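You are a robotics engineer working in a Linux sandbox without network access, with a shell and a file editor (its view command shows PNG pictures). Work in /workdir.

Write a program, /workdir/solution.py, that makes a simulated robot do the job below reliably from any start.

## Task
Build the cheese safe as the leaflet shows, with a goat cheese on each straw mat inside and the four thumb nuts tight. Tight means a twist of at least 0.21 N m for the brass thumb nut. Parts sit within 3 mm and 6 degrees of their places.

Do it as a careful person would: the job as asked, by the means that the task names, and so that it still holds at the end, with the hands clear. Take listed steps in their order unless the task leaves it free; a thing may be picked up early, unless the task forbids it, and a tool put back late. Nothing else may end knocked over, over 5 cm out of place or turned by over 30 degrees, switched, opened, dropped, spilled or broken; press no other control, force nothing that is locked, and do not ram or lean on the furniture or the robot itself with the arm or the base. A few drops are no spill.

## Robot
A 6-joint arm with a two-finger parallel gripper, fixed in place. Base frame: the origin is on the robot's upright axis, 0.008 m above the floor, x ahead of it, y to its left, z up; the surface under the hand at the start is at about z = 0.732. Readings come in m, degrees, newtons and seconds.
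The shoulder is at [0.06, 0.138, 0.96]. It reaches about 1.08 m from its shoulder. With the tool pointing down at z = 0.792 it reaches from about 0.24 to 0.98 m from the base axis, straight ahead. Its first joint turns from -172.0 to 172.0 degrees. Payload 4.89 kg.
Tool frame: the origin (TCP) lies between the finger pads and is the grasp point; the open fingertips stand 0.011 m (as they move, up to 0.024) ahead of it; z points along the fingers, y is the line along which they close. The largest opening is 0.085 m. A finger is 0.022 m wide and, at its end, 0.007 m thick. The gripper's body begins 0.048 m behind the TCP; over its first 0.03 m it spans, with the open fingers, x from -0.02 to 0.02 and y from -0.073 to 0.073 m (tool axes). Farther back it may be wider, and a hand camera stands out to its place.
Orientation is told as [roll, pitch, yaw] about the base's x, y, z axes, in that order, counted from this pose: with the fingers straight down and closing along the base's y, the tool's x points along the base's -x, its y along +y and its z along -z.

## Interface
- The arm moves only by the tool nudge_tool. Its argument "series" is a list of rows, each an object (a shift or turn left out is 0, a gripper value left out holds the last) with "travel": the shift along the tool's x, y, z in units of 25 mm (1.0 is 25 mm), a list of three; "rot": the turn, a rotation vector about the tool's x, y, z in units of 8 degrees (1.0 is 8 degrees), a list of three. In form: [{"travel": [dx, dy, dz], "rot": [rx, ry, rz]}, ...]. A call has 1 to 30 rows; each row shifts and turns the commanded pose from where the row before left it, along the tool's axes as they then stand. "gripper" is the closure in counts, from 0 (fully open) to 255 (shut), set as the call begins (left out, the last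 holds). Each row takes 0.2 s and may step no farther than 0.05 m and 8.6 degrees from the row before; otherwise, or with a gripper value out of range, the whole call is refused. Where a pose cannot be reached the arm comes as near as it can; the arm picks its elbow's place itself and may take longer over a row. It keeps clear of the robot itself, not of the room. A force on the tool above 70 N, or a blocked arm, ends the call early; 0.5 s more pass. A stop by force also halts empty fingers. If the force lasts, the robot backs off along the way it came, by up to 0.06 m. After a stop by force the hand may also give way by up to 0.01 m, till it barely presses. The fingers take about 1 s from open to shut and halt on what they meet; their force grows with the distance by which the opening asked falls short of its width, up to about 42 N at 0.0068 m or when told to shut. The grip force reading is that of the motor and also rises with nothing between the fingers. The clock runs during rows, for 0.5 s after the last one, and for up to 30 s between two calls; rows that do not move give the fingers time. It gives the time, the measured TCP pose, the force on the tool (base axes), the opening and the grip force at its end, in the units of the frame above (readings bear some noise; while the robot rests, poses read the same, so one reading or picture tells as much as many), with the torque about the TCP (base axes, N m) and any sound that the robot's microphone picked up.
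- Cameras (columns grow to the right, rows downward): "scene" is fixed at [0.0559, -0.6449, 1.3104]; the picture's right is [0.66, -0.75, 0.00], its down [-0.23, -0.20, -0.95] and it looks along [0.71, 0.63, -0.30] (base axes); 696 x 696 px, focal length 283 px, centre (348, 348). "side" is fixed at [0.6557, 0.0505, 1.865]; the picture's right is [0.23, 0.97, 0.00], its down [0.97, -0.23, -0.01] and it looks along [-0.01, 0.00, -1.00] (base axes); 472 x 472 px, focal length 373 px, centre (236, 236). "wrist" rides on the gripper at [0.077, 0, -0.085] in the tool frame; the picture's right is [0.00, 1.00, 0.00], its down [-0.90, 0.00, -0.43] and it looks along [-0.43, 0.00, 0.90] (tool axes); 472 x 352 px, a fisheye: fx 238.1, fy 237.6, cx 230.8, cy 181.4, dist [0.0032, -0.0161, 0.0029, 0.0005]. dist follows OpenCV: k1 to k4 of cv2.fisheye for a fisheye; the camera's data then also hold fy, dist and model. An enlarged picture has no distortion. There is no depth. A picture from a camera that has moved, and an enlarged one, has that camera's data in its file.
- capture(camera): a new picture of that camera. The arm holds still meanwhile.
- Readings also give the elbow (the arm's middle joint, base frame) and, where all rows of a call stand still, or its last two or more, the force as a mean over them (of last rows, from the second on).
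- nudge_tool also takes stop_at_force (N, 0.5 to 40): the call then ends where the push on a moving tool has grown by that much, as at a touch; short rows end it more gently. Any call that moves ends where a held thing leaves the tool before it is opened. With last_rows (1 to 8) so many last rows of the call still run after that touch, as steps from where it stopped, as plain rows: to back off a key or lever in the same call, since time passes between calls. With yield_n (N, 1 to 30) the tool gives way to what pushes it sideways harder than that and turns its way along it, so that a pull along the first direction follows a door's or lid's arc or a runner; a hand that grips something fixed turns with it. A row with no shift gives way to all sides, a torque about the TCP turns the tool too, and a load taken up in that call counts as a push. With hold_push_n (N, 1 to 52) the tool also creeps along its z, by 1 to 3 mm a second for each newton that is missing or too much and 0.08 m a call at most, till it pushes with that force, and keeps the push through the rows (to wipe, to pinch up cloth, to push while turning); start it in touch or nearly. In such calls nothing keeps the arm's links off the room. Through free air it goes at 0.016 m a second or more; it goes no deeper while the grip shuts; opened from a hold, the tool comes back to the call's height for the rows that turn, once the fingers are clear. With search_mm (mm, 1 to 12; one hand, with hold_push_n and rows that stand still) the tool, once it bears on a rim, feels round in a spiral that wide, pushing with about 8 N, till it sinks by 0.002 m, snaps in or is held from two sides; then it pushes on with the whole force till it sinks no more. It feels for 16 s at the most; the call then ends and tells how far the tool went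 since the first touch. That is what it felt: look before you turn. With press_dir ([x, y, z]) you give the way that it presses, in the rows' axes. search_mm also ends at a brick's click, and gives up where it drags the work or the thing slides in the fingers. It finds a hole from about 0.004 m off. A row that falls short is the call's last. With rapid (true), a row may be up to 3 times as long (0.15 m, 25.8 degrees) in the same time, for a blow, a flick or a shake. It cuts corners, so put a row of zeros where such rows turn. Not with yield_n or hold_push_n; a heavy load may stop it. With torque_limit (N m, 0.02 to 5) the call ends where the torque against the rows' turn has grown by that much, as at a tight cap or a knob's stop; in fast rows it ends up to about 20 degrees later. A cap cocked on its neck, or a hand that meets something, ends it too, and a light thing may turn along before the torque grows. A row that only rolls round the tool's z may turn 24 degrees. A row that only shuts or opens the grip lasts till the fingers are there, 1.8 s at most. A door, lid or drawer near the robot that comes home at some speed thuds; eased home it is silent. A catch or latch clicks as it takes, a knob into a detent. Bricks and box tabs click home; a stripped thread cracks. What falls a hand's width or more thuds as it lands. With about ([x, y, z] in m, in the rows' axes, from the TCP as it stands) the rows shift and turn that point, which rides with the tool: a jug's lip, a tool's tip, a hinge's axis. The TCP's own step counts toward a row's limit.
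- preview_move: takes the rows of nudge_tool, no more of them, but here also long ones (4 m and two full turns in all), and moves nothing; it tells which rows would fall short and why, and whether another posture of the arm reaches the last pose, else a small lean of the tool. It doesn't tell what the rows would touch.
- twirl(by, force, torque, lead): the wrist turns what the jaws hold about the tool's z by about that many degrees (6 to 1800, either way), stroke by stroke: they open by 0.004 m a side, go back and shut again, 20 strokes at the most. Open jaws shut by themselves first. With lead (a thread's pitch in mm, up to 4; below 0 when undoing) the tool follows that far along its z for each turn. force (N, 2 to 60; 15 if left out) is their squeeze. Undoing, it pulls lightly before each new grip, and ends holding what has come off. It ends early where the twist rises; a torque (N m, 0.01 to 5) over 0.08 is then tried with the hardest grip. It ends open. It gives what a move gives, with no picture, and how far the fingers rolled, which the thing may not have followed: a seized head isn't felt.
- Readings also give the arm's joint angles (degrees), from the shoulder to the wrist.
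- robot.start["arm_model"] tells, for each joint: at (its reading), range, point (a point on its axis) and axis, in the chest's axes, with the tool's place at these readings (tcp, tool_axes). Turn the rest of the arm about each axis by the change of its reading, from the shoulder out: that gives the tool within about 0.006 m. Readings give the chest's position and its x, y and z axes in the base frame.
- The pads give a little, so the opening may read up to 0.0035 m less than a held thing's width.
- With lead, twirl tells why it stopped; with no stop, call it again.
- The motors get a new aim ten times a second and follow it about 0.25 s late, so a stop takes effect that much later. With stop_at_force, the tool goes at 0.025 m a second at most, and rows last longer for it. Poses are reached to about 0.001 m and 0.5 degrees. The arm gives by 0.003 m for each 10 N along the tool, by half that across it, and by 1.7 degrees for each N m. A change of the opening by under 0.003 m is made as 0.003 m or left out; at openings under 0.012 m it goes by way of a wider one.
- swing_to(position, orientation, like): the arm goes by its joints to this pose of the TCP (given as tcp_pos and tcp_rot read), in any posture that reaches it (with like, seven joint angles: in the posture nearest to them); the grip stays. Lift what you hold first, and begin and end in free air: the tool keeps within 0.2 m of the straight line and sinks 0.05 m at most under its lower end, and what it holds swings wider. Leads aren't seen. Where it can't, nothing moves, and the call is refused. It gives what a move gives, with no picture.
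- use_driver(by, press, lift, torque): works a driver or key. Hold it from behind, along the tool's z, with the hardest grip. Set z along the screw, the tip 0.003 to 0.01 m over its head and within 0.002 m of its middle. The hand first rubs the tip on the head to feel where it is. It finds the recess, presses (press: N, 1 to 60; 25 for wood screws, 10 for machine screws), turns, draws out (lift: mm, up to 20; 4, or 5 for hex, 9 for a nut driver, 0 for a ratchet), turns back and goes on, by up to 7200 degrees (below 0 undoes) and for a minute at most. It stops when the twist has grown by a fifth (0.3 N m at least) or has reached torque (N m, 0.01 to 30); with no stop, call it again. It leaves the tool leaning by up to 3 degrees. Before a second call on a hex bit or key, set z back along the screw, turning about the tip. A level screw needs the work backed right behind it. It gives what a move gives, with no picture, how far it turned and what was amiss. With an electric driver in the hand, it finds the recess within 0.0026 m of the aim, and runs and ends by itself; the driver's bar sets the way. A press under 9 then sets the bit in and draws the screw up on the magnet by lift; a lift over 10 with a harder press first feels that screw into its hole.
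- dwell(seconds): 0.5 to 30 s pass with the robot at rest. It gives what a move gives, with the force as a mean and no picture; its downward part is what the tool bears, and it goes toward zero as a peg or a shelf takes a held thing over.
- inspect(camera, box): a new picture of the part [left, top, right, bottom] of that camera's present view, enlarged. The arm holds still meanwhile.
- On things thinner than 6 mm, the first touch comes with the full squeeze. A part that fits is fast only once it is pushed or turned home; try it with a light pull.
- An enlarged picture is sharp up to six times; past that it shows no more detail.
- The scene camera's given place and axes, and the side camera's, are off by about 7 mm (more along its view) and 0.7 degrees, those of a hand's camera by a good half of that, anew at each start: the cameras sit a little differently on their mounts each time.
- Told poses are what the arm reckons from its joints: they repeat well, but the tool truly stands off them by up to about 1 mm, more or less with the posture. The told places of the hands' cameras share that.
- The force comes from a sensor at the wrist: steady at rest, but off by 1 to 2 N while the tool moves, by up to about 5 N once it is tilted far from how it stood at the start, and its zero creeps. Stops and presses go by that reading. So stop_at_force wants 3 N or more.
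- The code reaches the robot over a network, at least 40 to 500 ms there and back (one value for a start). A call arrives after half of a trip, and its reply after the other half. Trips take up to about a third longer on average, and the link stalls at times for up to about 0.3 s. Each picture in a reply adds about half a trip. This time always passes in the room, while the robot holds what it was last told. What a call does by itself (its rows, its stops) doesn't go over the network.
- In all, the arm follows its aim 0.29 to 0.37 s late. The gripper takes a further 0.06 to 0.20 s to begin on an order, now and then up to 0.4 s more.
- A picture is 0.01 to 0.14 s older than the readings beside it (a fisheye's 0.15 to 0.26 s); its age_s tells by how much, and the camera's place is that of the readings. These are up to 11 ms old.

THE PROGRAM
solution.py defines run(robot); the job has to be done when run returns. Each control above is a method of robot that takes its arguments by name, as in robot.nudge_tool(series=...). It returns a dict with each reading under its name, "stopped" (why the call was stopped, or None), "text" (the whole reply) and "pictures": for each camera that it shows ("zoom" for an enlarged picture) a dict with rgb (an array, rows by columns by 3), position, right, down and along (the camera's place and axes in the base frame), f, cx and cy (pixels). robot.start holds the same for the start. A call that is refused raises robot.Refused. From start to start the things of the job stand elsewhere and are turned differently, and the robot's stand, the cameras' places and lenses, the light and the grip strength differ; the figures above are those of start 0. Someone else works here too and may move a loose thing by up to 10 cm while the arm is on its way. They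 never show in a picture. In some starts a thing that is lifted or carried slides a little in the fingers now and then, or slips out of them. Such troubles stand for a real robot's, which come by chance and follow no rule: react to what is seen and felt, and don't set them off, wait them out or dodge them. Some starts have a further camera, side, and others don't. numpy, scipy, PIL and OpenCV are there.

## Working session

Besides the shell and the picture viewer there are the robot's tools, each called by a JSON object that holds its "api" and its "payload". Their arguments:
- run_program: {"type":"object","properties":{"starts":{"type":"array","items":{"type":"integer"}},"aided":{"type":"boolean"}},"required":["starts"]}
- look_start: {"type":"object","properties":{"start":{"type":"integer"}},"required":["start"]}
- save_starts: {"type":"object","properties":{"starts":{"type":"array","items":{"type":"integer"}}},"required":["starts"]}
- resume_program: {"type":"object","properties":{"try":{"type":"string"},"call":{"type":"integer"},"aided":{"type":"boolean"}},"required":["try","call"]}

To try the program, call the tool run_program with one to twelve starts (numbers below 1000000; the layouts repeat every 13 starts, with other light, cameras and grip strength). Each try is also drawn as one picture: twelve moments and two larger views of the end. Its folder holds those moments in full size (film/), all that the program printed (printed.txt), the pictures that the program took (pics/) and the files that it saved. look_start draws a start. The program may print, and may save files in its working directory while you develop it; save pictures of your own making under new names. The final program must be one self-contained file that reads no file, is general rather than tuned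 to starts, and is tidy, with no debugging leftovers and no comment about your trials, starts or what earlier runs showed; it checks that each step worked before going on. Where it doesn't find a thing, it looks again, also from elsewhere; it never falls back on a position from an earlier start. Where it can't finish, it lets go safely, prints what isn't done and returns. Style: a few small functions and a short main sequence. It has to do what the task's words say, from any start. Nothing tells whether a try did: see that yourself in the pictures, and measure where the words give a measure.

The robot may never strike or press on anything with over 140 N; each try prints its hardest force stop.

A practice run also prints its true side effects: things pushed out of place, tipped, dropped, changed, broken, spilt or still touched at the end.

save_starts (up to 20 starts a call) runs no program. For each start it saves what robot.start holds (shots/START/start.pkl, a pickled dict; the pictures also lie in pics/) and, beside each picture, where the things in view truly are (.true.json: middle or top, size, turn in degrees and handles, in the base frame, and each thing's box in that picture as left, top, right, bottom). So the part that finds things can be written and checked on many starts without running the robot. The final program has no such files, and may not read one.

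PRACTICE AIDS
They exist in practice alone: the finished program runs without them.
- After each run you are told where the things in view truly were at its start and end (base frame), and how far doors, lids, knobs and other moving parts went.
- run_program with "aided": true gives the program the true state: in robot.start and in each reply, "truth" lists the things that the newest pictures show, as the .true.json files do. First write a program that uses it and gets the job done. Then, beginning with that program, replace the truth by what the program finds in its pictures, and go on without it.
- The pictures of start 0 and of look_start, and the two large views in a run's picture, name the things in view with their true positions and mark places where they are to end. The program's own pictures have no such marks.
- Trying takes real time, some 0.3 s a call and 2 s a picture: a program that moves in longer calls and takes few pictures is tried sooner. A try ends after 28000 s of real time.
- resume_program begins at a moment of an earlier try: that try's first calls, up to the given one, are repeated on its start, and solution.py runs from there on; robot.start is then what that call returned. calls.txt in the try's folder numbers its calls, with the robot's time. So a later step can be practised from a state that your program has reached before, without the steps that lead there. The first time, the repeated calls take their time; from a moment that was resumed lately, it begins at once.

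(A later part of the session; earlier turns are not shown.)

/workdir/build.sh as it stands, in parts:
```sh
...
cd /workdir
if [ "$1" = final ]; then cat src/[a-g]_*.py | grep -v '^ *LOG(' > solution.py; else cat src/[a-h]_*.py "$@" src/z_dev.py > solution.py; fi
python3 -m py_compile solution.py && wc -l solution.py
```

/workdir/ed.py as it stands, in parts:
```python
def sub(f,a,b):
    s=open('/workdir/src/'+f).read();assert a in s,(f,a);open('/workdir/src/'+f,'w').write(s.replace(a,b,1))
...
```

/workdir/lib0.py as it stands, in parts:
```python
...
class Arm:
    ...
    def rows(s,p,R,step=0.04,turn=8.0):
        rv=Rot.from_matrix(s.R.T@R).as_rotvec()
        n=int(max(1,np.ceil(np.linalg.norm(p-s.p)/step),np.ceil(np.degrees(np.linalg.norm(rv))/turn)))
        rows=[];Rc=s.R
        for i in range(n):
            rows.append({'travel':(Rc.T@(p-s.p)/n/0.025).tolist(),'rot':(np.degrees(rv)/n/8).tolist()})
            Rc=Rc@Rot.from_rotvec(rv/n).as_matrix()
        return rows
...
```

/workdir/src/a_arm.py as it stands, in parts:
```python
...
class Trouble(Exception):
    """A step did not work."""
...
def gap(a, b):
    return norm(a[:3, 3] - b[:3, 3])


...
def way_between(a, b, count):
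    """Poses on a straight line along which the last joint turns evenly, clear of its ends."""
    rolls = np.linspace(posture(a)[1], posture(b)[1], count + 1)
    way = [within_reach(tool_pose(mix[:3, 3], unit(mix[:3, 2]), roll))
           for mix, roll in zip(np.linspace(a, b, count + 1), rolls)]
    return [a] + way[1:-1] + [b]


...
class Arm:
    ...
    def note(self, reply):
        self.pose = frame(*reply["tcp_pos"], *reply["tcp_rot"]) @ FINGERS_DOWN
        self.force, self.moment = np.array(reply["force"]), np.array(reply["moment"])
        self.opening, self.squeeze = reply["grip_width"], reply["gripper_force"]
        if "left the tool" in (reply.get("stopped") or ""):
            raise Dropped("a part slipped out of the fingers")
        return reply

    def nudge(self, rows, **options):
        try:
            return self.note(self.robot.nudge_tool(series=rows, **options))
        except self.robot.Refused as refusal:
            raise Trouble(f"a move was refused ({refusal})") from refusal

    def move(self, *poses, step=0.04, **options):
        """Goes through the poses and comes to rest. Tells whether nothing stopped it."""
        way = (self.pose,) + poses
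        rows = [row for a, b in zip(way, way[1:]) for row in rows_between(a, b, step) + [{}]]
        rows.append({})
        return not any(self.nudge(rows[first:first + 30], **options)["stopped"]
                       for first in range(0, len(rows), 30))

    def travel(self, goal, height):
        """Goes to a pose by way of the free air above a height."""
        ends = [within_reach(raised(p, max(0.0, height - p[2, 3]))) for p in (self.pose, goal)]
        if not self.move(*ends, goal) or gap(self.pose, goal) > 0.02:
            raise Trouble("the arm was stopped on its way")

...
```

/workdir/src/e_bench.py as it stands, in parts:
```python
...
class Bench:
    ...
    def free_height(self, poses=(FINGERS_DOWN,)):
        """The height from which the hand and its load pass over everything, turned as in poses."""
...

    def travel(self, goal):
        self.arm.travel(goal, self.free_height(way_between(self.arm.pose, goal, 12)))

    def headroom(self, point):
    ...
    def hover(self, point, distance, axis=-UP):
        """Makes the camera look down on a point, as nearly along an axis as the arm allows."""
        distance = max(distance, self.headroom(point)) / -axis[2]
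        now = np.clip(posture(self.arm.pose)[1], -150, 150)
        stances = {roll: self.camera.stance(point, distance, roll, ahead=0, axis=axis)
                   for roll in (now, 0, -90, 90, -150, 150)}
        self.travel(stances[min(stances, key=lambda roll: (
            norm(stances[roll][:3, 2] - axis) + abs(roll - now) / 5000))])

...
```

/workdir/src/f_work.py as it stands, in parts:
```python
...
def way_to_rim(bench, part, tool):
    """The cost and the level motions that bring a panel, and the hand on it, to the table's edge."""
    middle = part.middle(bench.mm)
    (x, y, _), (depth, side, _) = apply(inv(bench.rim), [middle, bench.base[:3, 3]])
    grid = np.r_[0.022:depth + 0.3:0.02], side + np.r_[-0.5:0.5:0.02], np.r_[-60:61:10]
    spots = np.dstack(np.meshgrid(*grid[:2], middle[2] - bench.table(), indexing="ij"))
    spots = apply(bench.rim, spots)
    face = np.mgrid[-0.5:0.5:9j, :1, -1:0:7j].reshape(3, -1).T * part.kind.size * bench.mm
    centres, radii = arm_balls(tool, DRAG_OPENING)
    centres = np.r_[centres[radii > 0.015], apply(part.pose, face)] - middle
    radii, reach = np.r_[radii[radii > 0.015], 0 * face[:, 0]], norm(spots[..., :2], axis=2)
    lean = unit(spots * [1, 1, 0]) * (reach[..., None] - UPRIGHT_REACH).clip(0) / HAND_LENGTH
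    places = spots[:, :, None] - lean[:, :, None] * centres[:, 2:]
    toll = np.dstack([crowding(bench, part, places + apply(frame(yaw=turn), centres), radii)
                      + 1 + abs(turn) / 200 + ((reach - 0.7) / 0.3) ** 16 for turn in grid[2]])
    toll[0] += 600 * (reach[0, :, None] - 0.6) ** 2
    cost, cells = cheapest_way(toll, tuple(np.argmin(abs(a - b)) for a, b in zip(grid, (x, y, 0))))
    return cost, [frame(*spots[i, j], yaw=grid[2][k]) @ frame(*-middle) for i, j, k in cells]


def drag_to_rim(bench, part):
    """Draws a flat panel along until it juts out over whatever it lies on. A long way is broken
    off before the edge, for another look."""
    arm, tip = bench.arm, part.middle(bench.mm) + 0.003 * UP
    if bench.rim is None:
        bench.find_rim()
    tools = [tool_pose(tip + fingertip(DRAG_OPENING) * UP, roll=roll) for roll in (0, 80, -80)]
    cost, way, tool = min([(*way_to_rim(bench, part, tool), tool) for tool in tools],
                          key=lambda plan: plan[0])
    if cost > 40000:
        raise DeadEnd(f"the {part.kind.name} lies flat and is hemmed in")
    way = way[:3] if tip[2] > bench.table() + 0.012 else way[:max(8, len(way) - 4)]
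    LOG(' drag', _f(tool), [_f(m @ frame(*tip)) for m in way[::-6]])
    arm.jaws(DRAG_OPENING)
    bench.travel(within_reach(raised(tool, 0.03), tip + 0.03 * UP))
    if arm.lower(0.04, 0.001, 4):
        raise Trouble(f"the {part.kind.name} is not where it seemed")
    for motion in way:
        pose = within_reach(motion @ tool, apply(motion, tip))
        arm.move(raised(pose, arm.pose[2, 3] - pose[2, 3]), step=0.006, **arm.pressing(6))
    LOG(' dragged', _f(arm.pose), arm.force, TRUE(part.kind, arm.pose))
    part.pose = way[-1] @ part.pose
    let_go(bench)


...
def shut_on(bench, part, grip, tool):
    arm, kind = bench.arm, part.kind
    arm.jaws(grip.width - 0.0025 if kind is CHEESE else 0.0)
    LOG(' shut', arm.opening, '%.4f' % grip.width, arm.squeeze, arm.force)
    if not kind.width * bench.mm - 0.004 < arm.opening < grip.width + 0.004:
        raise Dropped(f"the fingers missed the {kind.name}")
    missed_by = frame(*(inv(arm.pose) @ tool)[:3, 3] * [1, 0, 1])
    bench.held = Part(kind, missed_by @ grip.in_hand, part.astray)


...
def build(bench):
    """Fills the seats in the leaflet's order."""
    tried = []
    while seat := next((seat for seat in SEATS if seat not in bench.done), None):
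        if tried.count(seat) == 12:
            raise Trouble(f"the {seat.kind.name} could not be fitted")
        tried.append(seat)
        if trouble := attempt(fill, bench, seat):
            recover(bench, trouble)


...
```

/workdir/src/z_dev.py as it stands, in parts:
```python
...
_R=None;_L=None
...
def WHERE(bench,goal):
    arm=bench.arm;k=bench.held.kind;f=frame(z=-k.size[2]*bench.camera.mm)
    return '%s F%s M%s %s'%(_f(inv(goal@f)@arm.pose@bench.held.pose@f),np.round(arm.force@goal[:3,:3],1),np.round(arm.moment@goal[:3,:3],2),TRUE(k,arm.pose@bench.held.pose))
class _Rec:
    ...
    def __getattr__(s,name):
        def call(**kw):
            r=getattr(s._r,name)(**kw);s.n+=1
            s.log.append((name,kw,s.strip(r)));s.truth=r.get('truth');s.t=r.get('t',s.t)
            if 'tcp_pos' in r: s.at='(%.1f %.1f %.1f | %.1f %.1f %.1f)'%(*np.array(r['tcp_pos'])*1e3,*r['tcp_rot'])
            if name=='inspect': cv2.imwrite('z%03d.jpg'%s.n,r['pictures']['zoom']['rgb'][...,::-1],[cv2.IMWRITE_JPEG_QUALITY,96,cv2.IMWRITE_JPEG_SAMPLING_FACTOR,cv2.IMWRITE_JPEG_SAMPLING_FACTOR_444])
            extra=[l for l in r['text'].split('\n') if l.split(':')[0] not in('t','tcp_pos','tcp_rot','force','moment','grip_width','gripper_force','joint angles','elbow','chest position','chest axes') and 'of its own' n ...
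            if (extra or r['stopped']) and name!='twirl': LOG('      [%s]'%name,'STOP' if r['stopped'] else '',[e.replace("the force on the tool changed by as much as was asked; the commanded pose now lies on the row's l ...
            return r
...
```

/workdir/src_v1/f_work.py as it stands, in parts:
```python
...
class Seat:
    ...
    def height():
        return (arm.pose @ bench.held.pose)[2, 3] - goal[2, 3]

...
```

{"api": "resume_program", "payload": {"try": "026_start1", "call": 456, "aided": true}}

```text
start 1: the program ran to its end; ended at 1263 s after 178 calls; force stops 0; side effects: none; picture: runs/037_start1/film.png
truly, at the start (base frame, m): grooved post middle [0.496, 0.201, 0.798], turned -133.0 degrees; grooved post middle [0.701, 0.247, 0.798], turned -44.0 degrees; grooved post middle [0.649, 0.325, 0.798], turned 151.0 degrees; grooved post middle [0.547, 0.348, 0.798], turned 116.0 degrees; short mesh panel middle [0.824, 0.337, 0.806], turned -129.0 degrees; short mesh panel middle [0.857, 0.31, 0.806], turned -129.0 degrees; long mesh panel middle [0.89, 0.284, 0.806], turned -129.0 degrees; long mesh panel middle [0.923, 0.257, 0.806], turned -129.0 degrees; round goat cheese middle [0.89, 0.094, 0.759], turned 94.0 degrees; round goat cheese middle [0.433, -0.142, 0.759], turned -67.0 degrees; cheese safe roof middle [0.742, -0.191, 0.763], turned 152.0 degrees; brass thumb nut middle [0.478, 0.373, 0.751], turned 109.0 degrees; brass thumb nut middle [0.548, 0.281, 0.751], turned -64.0 degrees; brass thumb nut middle [0.801, 0.029, 0.751], turned -78.0 degrees; brass thumb nut middle [0.448, 0.1, 0.751], turned 158.0 degrees; cheese slate middle [0.545, -0.093, 0.746], turned -103.0 degrees
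truly, at the end (base frame, m): grooved post middle [0.632, 0.196, 0.817], turned -101.0 degrees; grooved post middle [0.759, 0.166, 0.817], turned 171.0 degrees; grooved post middle [0.721, -0.002, 0.817], turned 77.0 degrees; grooved post middle [0.593, 0.028, 0.817], turned -12.0 degrees; short mesh panel middle [0.695, 0.18, 0.816], turned 166.0 degrees; short mesh panel middle [0.657, 0.013, 0.816], turned 166.0 degrees; long mesh panel middle [0.86, -0.107, 0.746], turned 139.0 degrees; long mesh panel middle [0.612, 0.112, 0.816], turned -103.0 degrees; round goat cheese middle [0.667, 0.059, 0.777], turned 178.0 degrees; round goat cheese middle [0.685, 0.134, 0.777], turned -49.0 degrees; cheese safe roof middle [0.733, -0.203, 0.763], turned 148.0 degrees; brass thumb nut middle [0.478, 0.373, 0.751], turned 109.0 degrees; brass thumb nut middle [0.548, 0.281, 0.751], turned -64.0 degrees; brass thumb nut middle [0.76, -0.104, 0.752], turned 147.0 degrees; brass thumb nut middle [0.448, 0.1, 0.751], turned 158.0 degrees; cheese safe base middle [0.676, 0.097, 0.817], turned -103.0 degrees
Trying again: the long panel cannot be gripped as it lies.
Trying again: the arm was stopped on its way.
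done 9
```

```bash
cd /workdir && python3 rec.py '037_start1' 0 160 -v | grep -v -E 'sight|track|grooves' | cut -c1-200 | head -40; grep ' drag ' runs/037_start1/dev.txt | sed 's/ | -\?0.00 -\?0.00//g; s/\.[0-9]*//g' | cut -c1-600
```

```text
== 037_start1
0 resumed [0.9447, 0.0943, 0.9719] [0.9447, 0.0943, 0.9718]
0 fill long panel 8
18 examine long panel (879 47 745|-90 -0.2 154) 0.90 TRUE [904, 97, 746] yaw 154.0 tilt 90
22 rim (315 302 743|-0.0 0.0 -13.3) 0.9166666666666666
22 drag (903 96 771|-180 0.0 -102) ['(374 456 748|0.0 0.0 -40)', '(366 334 748|0.0 0.0 -20)', '(396 204 748|0.0 0.0 -30)', '(368 87 748|0.0 0.0 -50)', '(399 -44 748|0.0 0.0 
27 [nudge_tool] STOP ['stopped in row 6: force']
110 dragged (373 456 765|-180 0.1 -142) [ 0.1 -1.6 7. ] TRUE [923, 257, 806] yaw -129.0 tilt 0
112 TROUBLE the long panel cannot be gripped as it lies (372 456 803|0.0 -0.1 38)
114 fill long panel 8
130 examine long panel (426 479 754|92 3.2 113) 0.08 TRUE [923, 257, 806] yaw -129.0 tilt 0
131 [nudge_tool] ["out of reach, approached as far as the arm can: row 9 (row 9: the arm would meet the robot's body; short by 0.0 m and 2.0 degrees)"]
131 TROUBLE the arm was stopped on its way (282 402 1139|1.0 -21 33)
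133 [nudge_tool] ["out of reach, approached as far as the arm can: row 1 (row 1: the arm would meet the robot's body; short by 0.0 m and 0.0 degrees)"]
133 fill long panel 8
155 plan 1 (907 236 855|180 0.0 -129) (-25 0.0 -6.0|180 0.0 180) 6 False
160 take long panel (923 257 860|-0.1 0.2 51) (0.6 0.1 -0.4|-0.1 0.2 0.0) 1.00 1.00 TRUE [923, 257, 806] yaw -129.0 tilt 0
22/924  drag (903 96 770 | -180 0 -102) ['(373 455 748 -40)', '(365 334 748 -20)', '(396 203 748 -30)', '(368 86 748 -50)', '(399 -43 748 -60)', '(390 -165 748 -50)', '(460 -304 748 0)', '(563 -390 748 0)', '(680 -418 748 0)', '(796 -446 748 -20)', '(863 -338 748 -50)', '(891 -222 748 -60)', '(880 -96 748 -20)', '(868 29 748 -40)']
```

```bash
cd /workdir && python3 - <<'E'
from ed import *
sub('a_arm.py','''    def nudge(self, rows, **options):
        try:
            return self.note(self.robot.nudge_tool(series=rows, **options))
        except self.robot.Refused as refusal:
            raise Trouble(f"a move was refused ({refusal})") from refusal
''','''    def nudge(self, rows, **options):
        """Runs some rows. Tells whether they ran to their end."""
        try:
            reply = self.note(self.robot.nudge_tool(series=rows, **options))
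        except self.robot.Refused as refusal:
            raise Trouble(f"a move was refused ({refusal})") from refusal
        return not (reply["stopped"] or "out of reach" in reply["text"])
''')
sub('a_arm.py','''        return not any(self.nudge(rows[first:first + 30], **options)["stopped"]
                       for first in range(0, len(rows), 30))
''','''        return all(self.nudge(rows[k:k + 30], **options) for k in range(0, len(rows), 30))
''')
sub('a_arm.py','''        """Goes to a pose by way of the free air above a height."""
''','''        """Goes toward a pose, as far as the arm can, by way of the free air above a height."""
''')
sub('a_arm.py','''        if not self.move(*ends, goal) or gap(self.pose, goal) > 0.02:
            raise''','''        if not self.move(*ends, goal) and self.stopped:
            raise''')
sub('a_arm.py','''        self.force, self.moment = np.array(reply["force"]), np.array(reply["moment"])
        self.opening, self.squeeze = reply["grip_width"], reply["gripper_force"]
        if "left the tool" in (reply.get("stopped") or ""):
''','''        self.force, self.opening = np.array(reply["force"]), reply["grip_width"]
        self.stopped = reply.get("stopped") or ""
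        if "left the tool" in self.stopped:
''')
sub('f_work.py',"'%.4f' % grip.width, arm.squeeze,","'%.4f' % grip.width, _R.last['gripper_force'],")
sub('z_dev.py',"np.round(arm.moment@goal[:3,:3],2)","np.round(_R.last['moment']@goal[:3,:3],2)")
sub('z_dev.py',"if 'tcp_pos' in r: s.at","if 'tcp_pos' in r: s.last=r;s.at")
sub('e_bench.py','''    def travel(self, goal):
        self.arm.travel(goal, self.free_height(way_between(self.arm.pose, goal, 12)))
''','''    def head_for(self, goal):
        self.arm.travel(goal, self.free_height(way_between(self.arm.pose, goal, 12)))

    def go_to(self, goal):
        self.head_for(goal)
        if gap(self.arm.pose, goal) > 0.02:
            raise Trouble("the arm fell short of its goal")
''')
sub('f_work.py','way[:max(8, len(way) - 4)]','way[:np.clip(len(way) - 4, 8, 12)]')
sub('f_work.py','600 * (reach','250 * (reach')
sub('f_work.py','''    """Draws a flat panel along until it juts out over whatever it lies on. A long way is broken
    off before the edge, for another look."""''','''    """Draws a flat panel a stretch toward the table's edge, over which it can be gripped."""''')
sub('f_work.py','tried.count(seat) == 12','tried.count(seat) == 16')
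E
sed -i 's/self\.travel(/self.head_for(/' src/e_bench.py; sed -i 's/bench\.travel(/bench.go_to(/' src/f_work.py; grep -n 'travel' src/[a-h]_*.py src/x_slip.py; cat src/x_slip.py; ./build.sh
```

```text
src/a_arm.py:153:        rows = [{"travel": ((inv(p) @ q)[:3, 3] / 0.025).tolist(),
src/a_arm.py:219:    def travel(self, goal, height):
src/e_bench.py:97:        self.arm.travel(goal, self.free_height(way_between(self.arm.pose, goal, 12)))
# practice only: lets a part go at a random moment of a carry to its seat
_rng=None;_carry=carry;_count={}
def carry(bench,pose):
    global _rng
    arm=bench.arm;robot=arm.robot
    _rng=_rng or np.random.default_rng(int(robot.start['pictures']['wrist']['rgb'].sum())+_SEED)
    if _sys._getframe(1).f_code.co_name!='seat_part': return _carry(bench,pose)
    n=_count[len(bench.done)]=_count.get(len(bench.done),-1)+1
    if _rng.random()>_P.get(bench.held.kind.name,0)-n: return _carry(bench,pose)
    arm.move(raised(arm.pose, 0.025), step=0.008)
    goal=within_reach(pose @ inv(bench.held.pose));h=bench.free_height(way_between(arm.pose, goal, 12))
    way=[arm.pose]+[within_reach(raised(p, max(0.0, h - p[2, 3]))) for p in (arm.pose, goal)]+[goal]
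    rows=[row for a, b in zip(way, way[1:]) for row in rows_between(a, b, 0.04) + [{}]]+[{}]
    k=int(_rng.integers(3,min(len(rows)-1,30)))
    arm.note(robot.nudge_tool(series=rows[:k]))
    arm.note(robot.nudge_tool(series=rows[k:k+2],gripper=int(255*(1-(arm.opening+0.008)/MAX_OPENING))))
    LOG('PRACTICE DROP',bench.held.kind.name,k,len(rows))
    raise Dropped('practice')
1749 solution.py
```

{"api": "run_program", "payload": {"starts": [212,213,214,215,216,217,218,219,220,221,204,206]}}

```text
start 212: the program ran to its end; ended at 1916 s after 467 calls; force stops 0; side effects: none; picture: runs/038_start212/film.png
truly, at the start (base frame, m): grooved post middle [0.441, 0.425, 0.789], turned -99.0 degrees; grooved post middle [0.523, 0.482, 0.789], turned 1.0 degrees; grooved post middle [0.508, 0.554, 0.789], turned -142.0 degrees; grooved post middle [0.591, 0.584, 0.789], turned 92.0 degrees; short mesh panel middle [0.676, 0.616, 0.796], turned -121.0 degrees; short mesh panel middle [0.713, 0.595, 0.796], turned -121.0 degrees; long mesh panel middle [0.749, 0.573, 0.796], turned -121.0 degrees; long mesh panel middle [0.785, 0.551, 0.796], turned -121.0 degrees; round goat cheese middle [0.418, 0.318, 0.75], turned 57.0 degrees; round goat cheese middle [0.442, 0.026, 0.75], turned -7.0 degrees; cheese safe roof middle [0.778, 0.007, 0.754], turned 13.0 degrees; brass thumb nut middle [0.775, 0.432, 0.742], turned -126.0 degrees; brass thumb nut middle [0.444, 0.628, 0.742], turned -22.0 degrees; brass thumb nut middle [0.409, 0.471, 0.742], turned 178.0 degrees; brass thumb nut middle [0.382, 0.185, 0.742], turned -15.0 degrees
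truly, at the end (base frame, m): grooved post middle [0.567, 0.405, 0.807], turned -89.0 degrees; grooved post middle [0.573, 0.234, 0.807], turned 0.0 degrees; grooved post middle [0.704, 0.238, 0.807], turned 92.0 degrees; grooved post middle [0.698, 0.409, 0.807], turned -178.0 degrees; short mesh panel middle [0.633, 0.407, 0.807], turned -178.0 degrees; short mesh panel middle [0.638, 0.236, 0.807], turned -178.0 degrees; long mesh panel middle [0.57, 0.319, 0.807], turned -88.0 degrees; long mesh panel middle [0.701, 0.324, 0.807], turned -88.0 degrees; round goat cheese middle [0.636, 0.283, 0.768], turned 115.0 degrees; round goat cheese middle [0.634, 0.361, 0.768], turned 24.0 degrees; cheese safe roof middle [0.635, 0.322, 0.883], turned 92.0 degrees; brass thumb nut middle [0.698, 0.409, 0.881], turned -105.0 degrees; brass thumb nut middle [0.703, 0.238, 0.881], turned -89.0 degrees; brass thumb nut middle [0.572, 0.234, 0.881], turned 147.0 degrees; brass thumb nut middle [0.566, 0.405, 0.881], turned -26.0 degrees; panel stand middle [0.731, 0.584, 0.747], turned -121.0 degrees
The cheese safe is built.

start 213: the program ran to its end; ended at 1995 s after 583 calls; force stops 0; side effects: none; picture: runs/038_start213/film.png
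truly, at the start (base frame, m): grooved post middle [0.729, 0.148, 0.797], turned -101.0 degrees; grooved post middle [0.65, 0.213, 0.797], turned -39.0 degrees; grooved post middle [0.802, 0.172, 0.797], turned 161.0 degrees; grooved post middle [0.767, 0.392, 0.797], turned 78.0 degrees; short mesh panel middle [0.898, 0.252, 0.804], turned -123.0 degrees; short mesh panel middle [0.933, 0.229, 0.804], turned -123.0 degrees; long mesh panel middle [0.967, 0.207, 0.804], turned -123.0 degrees; long mesh panel middle [1.002, 0.184, 0.804], turned -123.0 degrees; round goat cheese middle [0.589, 0.132, 0.758], turned 31.0 degrees; round goat cheese middle [0.529, 0.002, 0.758], turned -151.0 degrees; cheese safe roof middle [0.877, -0.284, 0.762], turned -92.0 degrees; brass thumb nut middle [0.915, -0.123, 0.751], turned -169.0 degrees; brass thumb nut middle [0.634, 0.295, 0.751], turned 171.0 degrees; brass thumb nut middle [0.776, 0.258, 0.751], turned -115.0 degrees; brass thumb nut middle [0.546, -0.196, 0.751], turned 80.0 degrees
truly, at the end (base frame, m): grooved post middle [0.685, -0.071, 0.814], turned -14.0 degrees; grooved post middle [0.725, 0.092, 0.814], turned -101.0 degrees; grooved post middle [0.811, -0.101, 0.814], turned 77.0 degrees; grooved post middle [0.85, 0.063, 0.814], turned 167.0 degrees; short mesh panel middle [0.787, 0.077, 0.814], turned 166.0 degrees; short mesh panel middle [0.749, -0.087, 0.814], turned 167.0 degrees; long mesh panel middle [0.706, 0.01, 0.814], turned -104.0 degrees; long mesh panel middle [0.831, -0.019, 0.814], turned 77.0 degrees; round goat cheese middle [0.759, -0.04, 0.776], turned 105.0 degrees; round goat cheese middle [0.777, 0.033, 0.776], turned -147.0 degrees; cheese safe roof middle [0.768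, -0.004, 0.889], turned 77.0 degrees; brass thumb nut middle [0.85, 0.063, 0.887], turned -22.0 degrees; brass thumb nut middle [0.686, -0.071, 0.887], turned -40.0 degrees; brass thumb nut middle [0.811, -0.101, 0.887], turned 65.0 degrees; brass thumb nut middle [0.724, 0.093, 0.887], turned -71.0 degrees; cheese safe base middle [0.768, -0.004, 0.815], turned -103.0 degrees
Trying again: a part slipped out of the fingers.
Trying again: a part slipped out of the fingers.
The cheese safe is built.

start 214: the program ran to its end; ended at 1697 s after 485 calls; force stops 0; side effects: none; picture: runs/038_start214/film.png
truly, at the start (base frame, m): grooved post middle [0.526, 0.13, 0.799], turned -135.0 degrees; grooved post middle [0.606, 0.253, 0.799], turned -10.0 degrees; grooved post middle [0.523, 0.368, 0.799], turned 139.0 degrees; grooved post middle [0.629, 0.394, 0.799], turned 62.0 degrees; short mesh panel middle [0.696, 0.328, 0.806], turned -105.0 degrees; short mesh panel middle [0.738, 0.316, 0.806], turned -105.0 degrees; long mesh panel middle [0.781, 0.304, 0.806], turned -105.0 degrees; long mesh panel middle [0.823, 0.293, 0.806], turned -105.0 degrees; round goat cheese middle [0.864, 0.035, 0.758], turned 144.0 degrees; round goat cheese middle [0.447, -0.235, 0.758], turned -150.0 degrees; cheese safe roof middle [0.742, -0.26, 0.762], turned 159.0 degrees; brass thumb nut middle [0.865, 0.226, 0.75], turned 141.0 degrees; brass thumb nut middle [0.493, 0.201, 0.75], turned 125.0 degrees; brass thumb nut middle [0.486, -0.066, 0.75], turned 4.0 degrees; brass thumb nut middle [0.573, 0.183, 0.75], turned 79.0 degrees; cheese safe base middle [0.677, 0.061, 0.818], turned -104.0 degrees
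truly, at the end (base frame, m): grooved post middle [0.633, 0.164, 0.817], turned -104.0 degrees; grooved post middle [0.721, -0.043, 0.817], turned 76.0 degrees; grooved post middle [0.588, -0.009, 0.817], turned -15.0 degrees; grooved post middle [0.765, 0.13, 0.817], turned 166.0 degrees; short mesh panel middle [0.699, 0.148, 0.817], turned 166.0 degrees; short mesh panel middle [0.656, -0.026, 0.817], turned 165.0 degrees; long mesh panel middle [0.611, 0.078, 0.817], turned -104.0 degrees; long mesh panel middle [0.744, 0.044, 0.817], turned -104.0 degrees; round goat cheese middle [0.667, 0.021, 0.777], turned -152.0 degrees; round goat cheese middle [0.687, 0.099, 0.777], turned -102.0 degrees; cheese safe roof middle [0.677, 0.061, 0.896], turned -105.0 degrees; brass thumb nut middle [0.765, 0.13, 0.894], turned 34.0 degrees; brass thumb nut middle [0.589, -0.009, 0.894], turned -10.0 degrees; brass thumb nut middle [0.633, 0.164, 0.894], turned -98.0 degrees; brass thumb nut middle [0.721, -0.042, 0.894], turned -115.0 degrees; cheese safe base middle [0.677, 0.061, 0.818], turned -104.0 degrees
The cheese safe is built.

start 215: the program ran to its end; ended at 1471 s after 459 calls; force stops 0; side effects: none; picture: runs/038_start215/film.png
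truly, at the start (base frame, m): grooved post middle [0.419, 0.469, 0.791], turned -57.0 degrees; grooved post middle [0.35, 0.568, 0.791], turned 2.0 degrees; grooved post middle [0.367, 0.615, 0.791], turned -174.0 degrees; grooved post middle [0.38, 0.701, 0.791], turned 68.0 degrees; short mesh panel middle [0.489, 0.652, 0.798], turned -107.0 degrees; short mesh panel middle [0.526, 0.64, 0.798], turned -107.0 degrees; long mesh panel middle [0.563, 0.628, 0.798], turned -107.0 degrees; long mesh panel middle [0.6, 0.617, 0.798], turned -107.0 degrees; round goat cheese middle [0.72, 0.339, 0.755], turned 45.0 degrees; round goat cheese middle [0.377, 0.209, 0.755], turned -121.0 degrees; cheese safe roof middle [0.685, 0.167, 0.759], turned 77.0 degrees; brass thumb nut middle [0.318, 0.402, 0.748], turned -152.0 degrees; brass thumb nut middle [0.73, 0.554, 0.748], turned -53.0 degrees; brass thumb nut middle [0.372, 0.524, 0.748], turned 137.0 degrees; brass thumb nut middle [0.752, 0.427, 0.748], turned -51.0 degrees; cheese safe base middle [0.552, 0.402, 0.809], turned -82.0 degrees
truly, at the end (base frame, m): grooved post middle [0.483, 0.473, 0.808], turned -83.0 degrees; grooved post middle [0.501, 0.317, 0.808], turned 7.0 degrees; grooved post middle [0.621, 0.332, 0.808], turned 97.0 degrees; grooved post middle [0.602, 0.489, 0.808], turned -173.0 degrees; short mesh panel middle [0.543, 0.481, 0.808], turned -172.0 degrees; short mesh panel middle [0.562, 0.325, 0.808], turned -173.0 degrees; long mesh panel middle [0.492, 0.395, 0.808], turned -83.0 degrees; long mesh panel middle [0.612, 0.41, 0.808], turned -83.0 degrees; round goat cheese middle [0.556, 0.369, 0.772], turned 84.0 degrees; round goat cheese middle [0.548, 0.438, 0.772], turned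 -121.0 degrees; cheese safe roof middle [0.552, 0.403, 0.877], turned 97.0 degrees; brass thumb nut middle [0.482, 0.474, 0.876], turned -22.0 degrees; brass thumb nut middle [0.601, 0.489, 0.876], turned 49.0 degrees; brass thumb nut middle [0.502, 0.318, 0.876], turned -90.0 degrees; brass thumb nut middle [0.621, 0.333, 0.876], turned 50.0 degrees; cheese safe base middle [0.552, 0.403, 0.809], turned -83.0 degrees
The cheese safe is built.

start 216: the program ran to its end; ended at 1955 s after 469 calls; force stops 0; side effects: none; picture: runs/038_start216/film.png
truly, at the start (base frame, m): grooved post middle [0.502, 0.444, 0.795], turned -104.0 degrees; grooved post middle [0.454, 0.483, 0.795], turned -8.0 degrees; grooved post middle [0.534, 0.526, 0.795], turned 164.0 degrees; grooved post middle [0.523, 0.594, 0.795], turned 83.0 degrees; short mesh panel middle [0.676, 0.542, 0.802], turned -109.0 degrees; short mesh panel middle [0.714, 0.529, 0.802], turned -109.0 degrees; long mesh panel middle [0.752, 0.516, 0.802], turned -109.0 degrees; long mesh panel middle [0.79, 0.503, 0.802], turned -109.0 degrees; round goat cheese middle [0.427, 0.198, 0.758], turned -35.0 degrees; round goat cheese middle [0.371, 0.018, 0.758], turned 125.0 degrees; cheese safe roof middle [0.747, -0.058, 0.762], turned 14.0 degrees; brass thumb nut middle [0.399, 0.323, 0.751], turned -155.0 degrees; brass thumb nut middle [0.47, 0.36, 0.751], turned 14.0 degrees; brass thumb nut middle [0.524, -0.056, 0.751], turned 58.0 degrees; brass thumb nut middle [0.356, 0.189, 0.751], turned -170.0 degrees; cheese safe base middle [0.645, 0.268, 0.813], turned -95.0 degrees
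truly, at the end (base frame, m): grooved post middle [0.575, 0.192, 0.812], turned -5.0 degrees; grooved post middle [0.589, 0.355, 0.812], turned -95.0 degrees; grooved post middle [0.699, 0.182, 0.812], turned 85.0 degrees; grooved post middle [0.713, 0.343, 0.812], turned 175.0 degrees; short mesh panel middle [0.651, 0.348, 0.812], turned 174.0 degrees; short mesh panel middle [0.636, 0.187, 0.812], turned 175.0 degrees; long mesh panel middle [0.582, 0.273, 0.812], turned -95.0 degrees; long mesh panel middle [0.706, 0.262, 0.812], turned -95.0 degrees; round goat cheese middle [0.639, 0.232, 0.775], turned 60.0 degrees; round goat cheese middle [0.647, 0.303, 0.775], turned 58.0 degrees; cheese safe roof middle [0.644, 0.268, 0.884], turned 85.0 degrees; brass thumb nut middle [0.575, 0.193, 0.882], turned 13.0 degrees; brass thumb nut middle [0.713, 0.343, 0.882], turned -178.0 degrees; brass thumb nut middle [0.698, 0.182, 0.882], turned -10.0 degrees; brass thumb nut middle [0.589, 0.354, 0.882], turned 36.0 degrees; leaflet middle [1.005, 0.365, 0.875], turned -95.0 degrees
The cheese safe is built.

start 217: the program ran to its end; ended at 1657 s after 525 calls; force stops 0; side effects: none; picture: runs/038_start217/film.png
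truly, at the start (base frame, m): grooved post middle [0.524, 0.418, 0.793], turned -90.0 degrees; grooved post middle [0.417, 0.445, 0.793], turned -16.0 degrees; grooved post middle [0.423, 0.507, 0.793], turned 172.0 degrees; grooved post middle [0.427, 0.563, 0.793], turned 77.0 degrees; short mesh panel middle [0.577, 0.522, 0.8], turned -76.0 degrees; short mesh panel middle [0.617, 0.532, 0.8], turned -76.0 degrees; long mesh panel middle [0.657, 0.542, 0.8], turned -76.0 degrees; long mesh panel middle [0.698, 0.553, 0.8], turned -76.0 degrees; round goat cheese middle [0.387, 0.042, 0.754], turned 29.0 degrees; round goat cheese middle [0.481, 0.089, 0.758], turned -104.0 degrees; cheese safe roof middle [0.741, -0.06, 0.758], turned -142.0 degrees; brass thumb nut middle [0.469, 0.18, 0.747], turned -50.0 degrees; brass thumb nut middle [0.411, 0.184, 0.747], turned 83.0 degrees; brass thumb nut middle [0.753, 0.143, 0.747], turned -39.0 degrees; brass thumb nut middle [0.43, 0.356, 0.747], turned 124.0 degrees; cheese slate middle [0.534, 0.02, 0.742], turned -92.0 degrees
truly, at the end (base frame, m): grooved post middle [0.677, 0.169, 0.811], turned 90.0 degrees; grooved post middle [0.55, 0.338, 0.811], turned -91.0 degrees; grooved post middle [0.549, 0.169, 0.811], turned 0.0 degrees; grooved post middle [0.679, 0.337, 0.811], turned 179.0 degrees; short mesh panel middle [0.615, 0.338, 0.81], turned 180.0 degrees; short mesh panel middle [0.613, 0.169, 0.81], turned 180.0 degrees; long mesh panel middle [0.549, 0.253, 0.81], turned -90.0 degrees; long mesh panel middle [0.678, 0.253, 0.81], turned -91.0 degrees; round goat cheese middle [0.615, 0.291, 0.772], turned 13.0 degrees; round goat cheese middle [0.614, 0.215, 0.772], turned -12.0 degrees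; cheese safe roof middle [0.614, 0.254, 0.885], turned -90.0 degrees; brass thumb nut middle [0.679, 0.337, 0.883], turned 23.0 degrees; brass thumb nut middle [0.55, 0.338, 0.883], turned 179.0 degrees; brass thumb nut middle [0.677, 0.169, 0.883], turned 26.0 degrees; brass thumb nut middle [0.549, 0.17, 0.883], turned -165.0 degrees; cheese safe base middle [0.614, 0.253, 0.811], turned -90.0 degrees
Trying again: the fingers met something beside the thumb nut.
Trying again: the fingers met something beside the thumb nut.
The cheese safe is built.

start 218: the program ran to its end; ended at 1967 s after 483 calls; force stops 0; side effects: none; picture: runs/038_start218/film.png
truly, at the start (base frame, m): grooved post middle [0.599, 0.362, 0.796], turned -81.0 degrees; grooved post middle [0.573, 0.42, 0.796], turned 34.0 degrees; grooved post middle [0.487, 0.49, 0.796], turned 163.0 degrees; grooved post middle [0.695, 0.671, 0.796], turned 133.0 degrees; short mesh panel middle [0.744, 0.517, 0.803], turned -94.0 degrees; short mesh panel middle [0.783, 0.514, 0.803], turned -94.0 degrees; long mesh panel middle [0.822, 0.511, 0.803], turned -94.0 degrees; long mesh panel middle [0.861, 0.508, 0.803], turned -94.0 degrees; round goat cheese middle [0.478, 0.108, 0.759], turned 166.0 degrees; round goat cheese middle [0.901, 0.317, 0.759], turned 120.0 degrees; cheese safe roof middle [0.893, -0.019, 0.763], turned -12.0 degrees; brass thumb nut middle [0.654, 0.575, 0.752], turned -104.0 degrees; brass thumb nut middle [0.507, 0.187, 0.752], turned -1.0 degrees; brass thumb nut middle [0.557, 0.358, 0.752], turned 18.0 degrees; brass thumb nut middle [0.554, 0.206, 0.752], turned 152.0 degrees
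truly, at the end (base frame, m): grooved post middle [0.695, 0.182, 0.812], turned 8.0 degrees; grooved post middle [0.816, 0.201, 0.812], turned 99.0 degrees; grooved post middle [0.671, 0.34, 0.812], turned -82.0 degrees; grooved post middle [0.792, 0.358, 0.812], turned -171.0 degrees; short mesh panel middle [0.731, 0.349, 0.812], turned -172.0 degrees; short mesh panel middle [0.756, 0.191, 0.812], turned -171.0 degrees; long mesh panel middle [0.683, 0.261, 0.812], turned -81.0 degrees; long mesh panel middle [0.804, 0.279, 0.812], turned 98.0 degrees; round goat cheese middle [0.738, 0.305, 0.776], turned 165.0 degrees; round goat cheese middle [0.749, 0.235, 0.776], turned 6.0 degrees; cheese safe roof middle [0.743, 0.271, 0.883], turned 99.0 degrees; brass thumb nut middle [0.791, 0.359, 0.881], turned 158.0 degrees; brass thumb nut middle [0.671, 0.34, 0.881], turned -106.0 degrees; brass thumb nut middle [0.816, 0.201, 0.881], turned -83.0 degrees; brass thumb nut middle [0.695, 0.183, 0.881], turned 77.0 degrees; cheese safe base middle [0.743, 0.271, 0.813], turned -81.0 degrees
Trying again: a thumb nut did not get tight.
The cheese safe is built.

start 219: the program ran to its end; ended at 1790 s after 477 calls; force stops 0; side effects: none; picture: runs/038_start219/film.png
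truly, at the start (base frame, m): grooved post middle [0.705, 0.322, 0.791], turned -84.0 degrees; grooved post middle [0.619, 0.316, 0.791], turned 16.0 degrees; grooved post middle [0.563, 0.325, 0.791], turned -161.0 degrees; grooved post middle [0.724, 0.41, 0.791], turned 68.0 degrees; short mesh panel middle [0.803, 0.297, 0.799], turned -95.0 degrees; short mesh panel middle [0.847, 0.294, 0.799], turned -95.0 degrees; long mesh panel middle [0.89, 0.29, 0.799], turned -95.0 degrees; long mesh panel middle [0.933, 0.286, 0.799], turned -95.0 degrees; round goat cheese middle [0.497, 0.056, 0.751], turned 179.0 degrees; round goat cheese middle [0.644, -0.119, 0.758], turned 109.0 degrees; cheese safe roof middle [0.893, -0.217, 0.755], turned 161.0 degrees; brass thumb nut middle [0.575, 0.017, 0.743], turned 103.0 degrees; brass thumb nut middle [0.458, 0.244, 0.743], turned 13.0 degrees; brass thumb nut middle [0.702, 0.271, 0.743], turned 157.0 degrees; brass thumb nut middle [0.667, -0.234, 0.743], turned 117.0 degrees; cheese slate middle [0.643, -0.117, 0.738], turned -94.0 degrees
truly, at the end (base frame, m): grooved post middle [0.803, 0.0, 0.809], turned 86.0 degrees; grooved post middle [0.67, 0.009, 0.809], turned -2.0 degrees; grooved post middle [0.682, 0.184, 0.809], turned -94.0 degrees; grooved post middle [0.817, 0.175, 0.809], turned 176.0 degrees; short mesh panel middle [0.749, 0.18, 0.809], turned 176.0 degrees; short mesh panel middle [0.737, 0.005, 0.809], turned 176.0 degrees; long mesh panel middle [0.676, 0.096, 0.809], turned -94.0 degrees; long mesh panel middle [0.81, 0.087, 0.809], turned -95.0 degrees; round goat cheese middle [0.746, 0.131, 0.769], turned -179.0 degrees; round goat cheese middle [0.741, 0.052, 0.769], turned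 32.0 degrees; cheese safe roof middle [0.743, 0.092, 0.887], turned -95.0 degrees; brass thumb nut middle [0.67, 0.009, 0.885], turned 170.0 degrees; brass thumb nut middle [0.683, 0.184, 0.885], turned 19.0 degrees; brass thumb nut middle [0.816, 0.174, 0.885], turned 131.0 degrees; brass thumb nut middle [0.804, -0.001, 0.885], turned -145.0 degrees; cheese safe base middle [0.743, 0.092, 0.81], turned -94.0 degrees
The cheese safe is built.

start 220: the program ran to its end; ended at 2057 s after 544 calls; force stops 0; side effects: none; picture: runs/038_start220/film.png
truly, at the start (base frame, m): grooved post middle [0.569, 0.391, 0.786], turned -82.0 degrees; grooved post middle [0.578, 0.451, 0.786], turned 6.0 degrees; grooved post middle [0.496, 0.439, 0.786], turned 177.0 degrees; grooved post middle [0.563, 0.606, 0.786], turned 117.0 degrees; short mesh panel middle [0.657, 0.46, 0.794], turned -61.0 degrees; short mesh panel middle [0.694, 0.48, 0.794], turned -61.0 degrees; long mesh panel middle [0.731, 0.501, 0.794], turned -61.0 degrees; long mesh panel middle [0.768, 0.521, 0.794], turned -61.0 degrees; round goat cheese middle [0.494, 0.127, 0.747], turned -38.0 degrees; round goat cheese middle [0.496, 0.215, 0.747], turned -113.0 degrees; cheese safe roof middle [0.809, -0.071, 0.751], turned -74.0 degrees; brass thumb nut middle [0.549, 0.286, 0.739], turned 10.0 degrees; brass thumb nut middle [0.489, 0.386, 0.739], turned 52.0 degrees; brass thumb nut middle [0.54, -0.001, 0.739], turned -170.0 degrees; brass thumb nut middle [0.832, 0.258, 0.739], turned 67.0 degrees
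truly, at the end (base frame, m): grooved post middle [0.637, 0.15, 0.805], turned 6.0 degrees; grooved post middle [0.769, 0.165, 0.805], turned 96.0 degrees; grooved post middle [0.619, 0.321, 0.805], turned -83.0 degrees; grooved post middle [0.75, 0.337, 0.805], turned -174.0 degrees; short mesh panel middle [0.684, 0.329, 0.804], turned 7.0 degrees; short mesh panel middle [0.702, 0.157, 0.804], turned 6.0 degrees; long mesh panel middle [0.629, 0.236, 0.804], turned 96.0 degrees; long mesh panel middle [0.759, 0.25, 0.804], turned 96.0 degrees; round goat cheese middle [0.699, 0.205, 0.765], turned -127.0 degrees; round goat cheese middle [0.689, 0.281, 0.765], turned -165.0 degrees; cheese safe roof middle [0.694, 0.243, 0.88], turned 96.0 degrees; brass thumb nut middle [0.638, 0.151, 0.879], turned -36.0 degrees; brass thumb nut middle [0.768, 0.165, 0.879], turned -36.0 degrees; brass thumb nut middle [0.619, 0.322, 0.879], turned 137.0 degrees; brass thumb nut middle [0.749, 0.336, 0.879], turned -159.0 degrees; leaflet middle [1.016, 0.366, 0.863], turned -75.0 degrees
Trying again: the cheese is not as it seemed.
The cheese safe is built.

start 221: the program ran to its end; ended at 1911 s after 472 calls; force stops 0; side effects: none; picture: runs/038_start221/film.png
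truly, at the start (base frame, m): grooved post middle [0.694, 0.184, 0.783], turned -77.0 degrees; grooved post middle [0.644, 0.23, 0.783], turned 15.0 degrees; grooved post middle [0.799, 0.265, 0.783], turned 162.0 degrees; grooved post middle [0.674, 0.327, 0.783], turned 65.0 degrees; short mesh panel middle [0.853, 0.19, 0.79], turned -87.0 degrees; short mesh panel middle [0.893, 0.192, 0.79], turned -87.0 degrees; long mesh panel middle [0.932, 0.194, 0.79], turned -87.0 degrees; long mesh panel middle [0.971, 0.196, 0.79], turned -87.0 degrees; round goat cheese middle [0.657, -0.241, 0.754], turned 119.0 degrees; round goat cheese middle [0.531, -0.236, 0.746], turned -97.0 degrees; cheese safe roof middle [0.834, -0.308, 0.75], turned 170.0 degrees; brass thumb nut middle [0.515, -0.056, 0.739], turned 79.0 degrees; brass thumb nut middle [0.597, 0.088, 0.739], turned 79.0 degrees; brass thumb nut middle [0.952, -0.068, 0.739], turned 68.0 degrees; brass thumb nut middle [0.959, 0.062, 0.739], turned -148.0 degrees
truly, at the end (base frame, m): grooved post middle [0.715, -0.079, 0.8], turned -13.0 degrees; grooved post middle [0.751, 0.076, 0.8], turned -102.0 degrees; grooved post middle [0.87, 0.049, 0.8], turned 167.0 degrees; grooved post middle [0.833, -0.106, 0.8], turned 77.0 degrees; short mesh panel middle [0.81, 0.062, 0.799], turned 167.0 degrees; short mesh panel middle [0.774, -0.093, 0.799], turned 167.0 degrees; long mesh panel middle [0.734, -0.002, 0.799], turned -103.0 degrees; long mesh panel middle [0.852, -0.028, 0.799], turned -103.0 degrees; round goat cheese middle [0.784, -0.05, 0.763], turned 31.0 degrees; round goat cheese middle [0.8, 0.02, 0.763], turned -94.0 degrees; cheese safe roof middle [0.792, -0.016, 0.87], turned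 -104.0 degrees; brass thumb nut middle [0.751, 0.076, 0.868], turned -84.0 degrees; brass thumb nut middle [0.715, -0.079, 0.868], turned -117.0 degrees; brass thumb nut middle [0.833, -0.107, 0.868], turned 166.0 degrees; brass thumb nut middle [0.869, 0.048, 0.868], turned -52.0 degrees; panel stand middle [0.912, 0.193, 0.744], turned -87.0 degrees
The cheese safe is built.

start 204: the program ran to its end; ended at 2071 s after 559 calls; force stops 0; side effects: none; picture: runs/038_start204/film.png
truly, at the start (base frame, m): grooved post middle [0.524, 0.418, 0.793], turned -90.0 degrees; grooved post middle [0.417, 0.445, 0.793], turned -16.0 degrees; grooved post middle [0.423, 0.507, 0.793], turned 172.0 degrees; grooved post middle [0.427, 0.563, 0.793], turned 77.0 degrees; short mesh panel middle [0.577, 0.522, 0.8], turned -76.0 degrees; short mesh panel middle [0.617, 0.532, 0.8], turned -76.0 degrees; long mesh panel middle [0.657, 0.542, 0.8], turned -76.0 degrees; long mesh panel middle [0.698, 0.553, 0.8], turned -76.0 degrees; round goat cheese middle [0.387, 0.042, 0.754], turned 29.0 degrees; round goat cheese middle [0.481, 0.089, 0.758], turned -104.0 degrees; cheese safe roof middle [0.741, -0.06, 0.758], turned -142.0 degrees; brass thumb nut middle [0.469, 0.18, 0.747], turned -50.0 degrees; brass thumb nut middle [0.411, 0.184, 0.747], turned 83.0 degrees; brass thumb nut middle [0.753, 0.143, 0.747], turned -39.0 degrees; brass thumb nut middle [0.43, 0.356, 0.747], turned 124.0 degrees; cheese slate middle [0.534, 0.02, 0.742], turned -92.0 degrees
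truly, at the end (base frame, m): grooved post middle [0.68, 0.169, 0.811], turned 90.0 degrees; grooved post middle [0.55, 0.335, 0.811], turned -88.0 degrees; grooved post middle [0.551, 0.167, 0.811], turned 0.0 degrees; grooved post middle [0.679, 0.337, 0.811], turned -178.0 degrees; short mesh panel middle [0.615, 0.336, 0.81], turned -180.0 degrees; short mesh panel middle [0.616, 0.168, 0.81], turned -179.0 degrees; long mesh panel middle [0.55, 0.251, 0.81], turned -90.0 degrees; long mesh panel middle [0.68, 0.252, 0.81], turned -90.0 degrees; round goat cheese middle [0.614, 0.289, 0.772], turned 21.0 degrees; round goat cheese middle [0.616, 0.214, 0.772], turned -12.0 degrees; cheese safe roof middle [0.615, 0.253, 0.885], turned -89.0 degrees; brass thumb nut middle [0.678, 0.337, 0.883], turned -31.0 degrees; brass thumb nut middle [0.55, 0.336, 0.883], turned -179.0 degrees; brass thumb nut middle [0.68, 0.169, 0.883], turned 41.0 degrees; brass thumb nut middle [0.551, 0.168, 0.883], turned -167.0 degrees; cheese safe base middle [0.615, 0.252, 0.811], turned -90.0 degrees
Trying again: the cheese is not as it seemed.
Trying again: a part slipped out of the fingers.
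Trying again: the fingers met something beside the thumb nut.
Trying again: the fingers met something beside the thumb nut.
The cheese safe is built.

start 206: the program ran to its end; ended at 1766 s after 464 calls; force stops 0; side effects: none; picture: runs/038_start206/film.png
truly, at the start (base frame, m): grooved post middle [0.705, 0.322, 0.791], turned -84.0 degrees; grooved post middle [0.619, 0.316, 0.791], turned 16.0 degrees; grooved post middle [0.563, 0.325, 0.791], turned -161.0 degrees; grooved post middle [0.724, 0.41, 0.791], turned 68.0 degrees; short mesh panel middle [0.803, 0.297, 0.799], turned -95.0 degrees; short mesh panel middle [0.847, 0.294, 0.799], turned -95.0 degrees; long mesh panel middle [0.89, 0.29, 0.799], turned -95.0 degrees; long mesh panel middle [0.933, 0.286, 0.799], turned -95.0 degrees; round goat cheese middle [0.497, 0.056, 0.751], turned 179.0 degrees; round goat cheese middle [0.644, -0.119, 0.758], turned 109.0 degrees; cheese safe roof middle [0.893, -0.217, 0.755], turned 161.0 degrees; brass thumb nut middle [0.575, 0.017, 0.743], turned 103.0 degrees; brass thumb nut middle [0.458, 0.244, 0.743], turned 13.0 degrees; brass thumb nut middle [0.702, 0.271, 0.743], turned 157.0 degrees; brass thumb nut middle [0.667, -0.234, 0.743], turned 117.0 degrees; cheese slate middle [0.643, -0.117, 0.738], turned -94.0 degrees
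truly, at the end (base frame, m): grooved post middle [0.803, 0.0, 0.809], turned 90.0 degrees; grooved post middle [0.669, 0.009, 0.809], turned -4.0 degrees; grooved post middle [0.682, 0.184, 0.809], turned -94.0 degrees; grooved post middle [0.816, 0.175, 0.809], turned 176.0 degrees; short mesh panel middle [0.736, 0.004, 0.809], turned 176.0 degrees; short mesh panel middle [0.749, 0.179, 0.809], turned 176.0 degrees; long mesh panel middle [0.675, 0.096, 0.809], turned -94.0 degrees; long mesh panel middle [0.809, 0.087, 0.809], turned -95.0 degrees; round goat cheese middle [0.745, 0.13, 0.769], turned 149.0 degrees; round goat cheese middle [0.74, 0.052, 0.769], turned 41.0 degrees; cheese safe roof middle [0.743, 0.092, 0.887], turned -94.0 degrees; brass thumb nut middle [0.67, 0.009, 0.885], turned 168.0 degrees; brass thumb nut middle [0.682, 0.184, 0.885], turned 17.0 degrees; brass thumb nut middle [0.816, 0.174, 0.885], turned 132.0 degrees; brass thumb nut middle [0.803, -0.001, 0.885], turned -148.0 degrees; panel stand middle [0.868, 0.292, 0.748], turned -95.0 degrees
The cheese safe is built.
```

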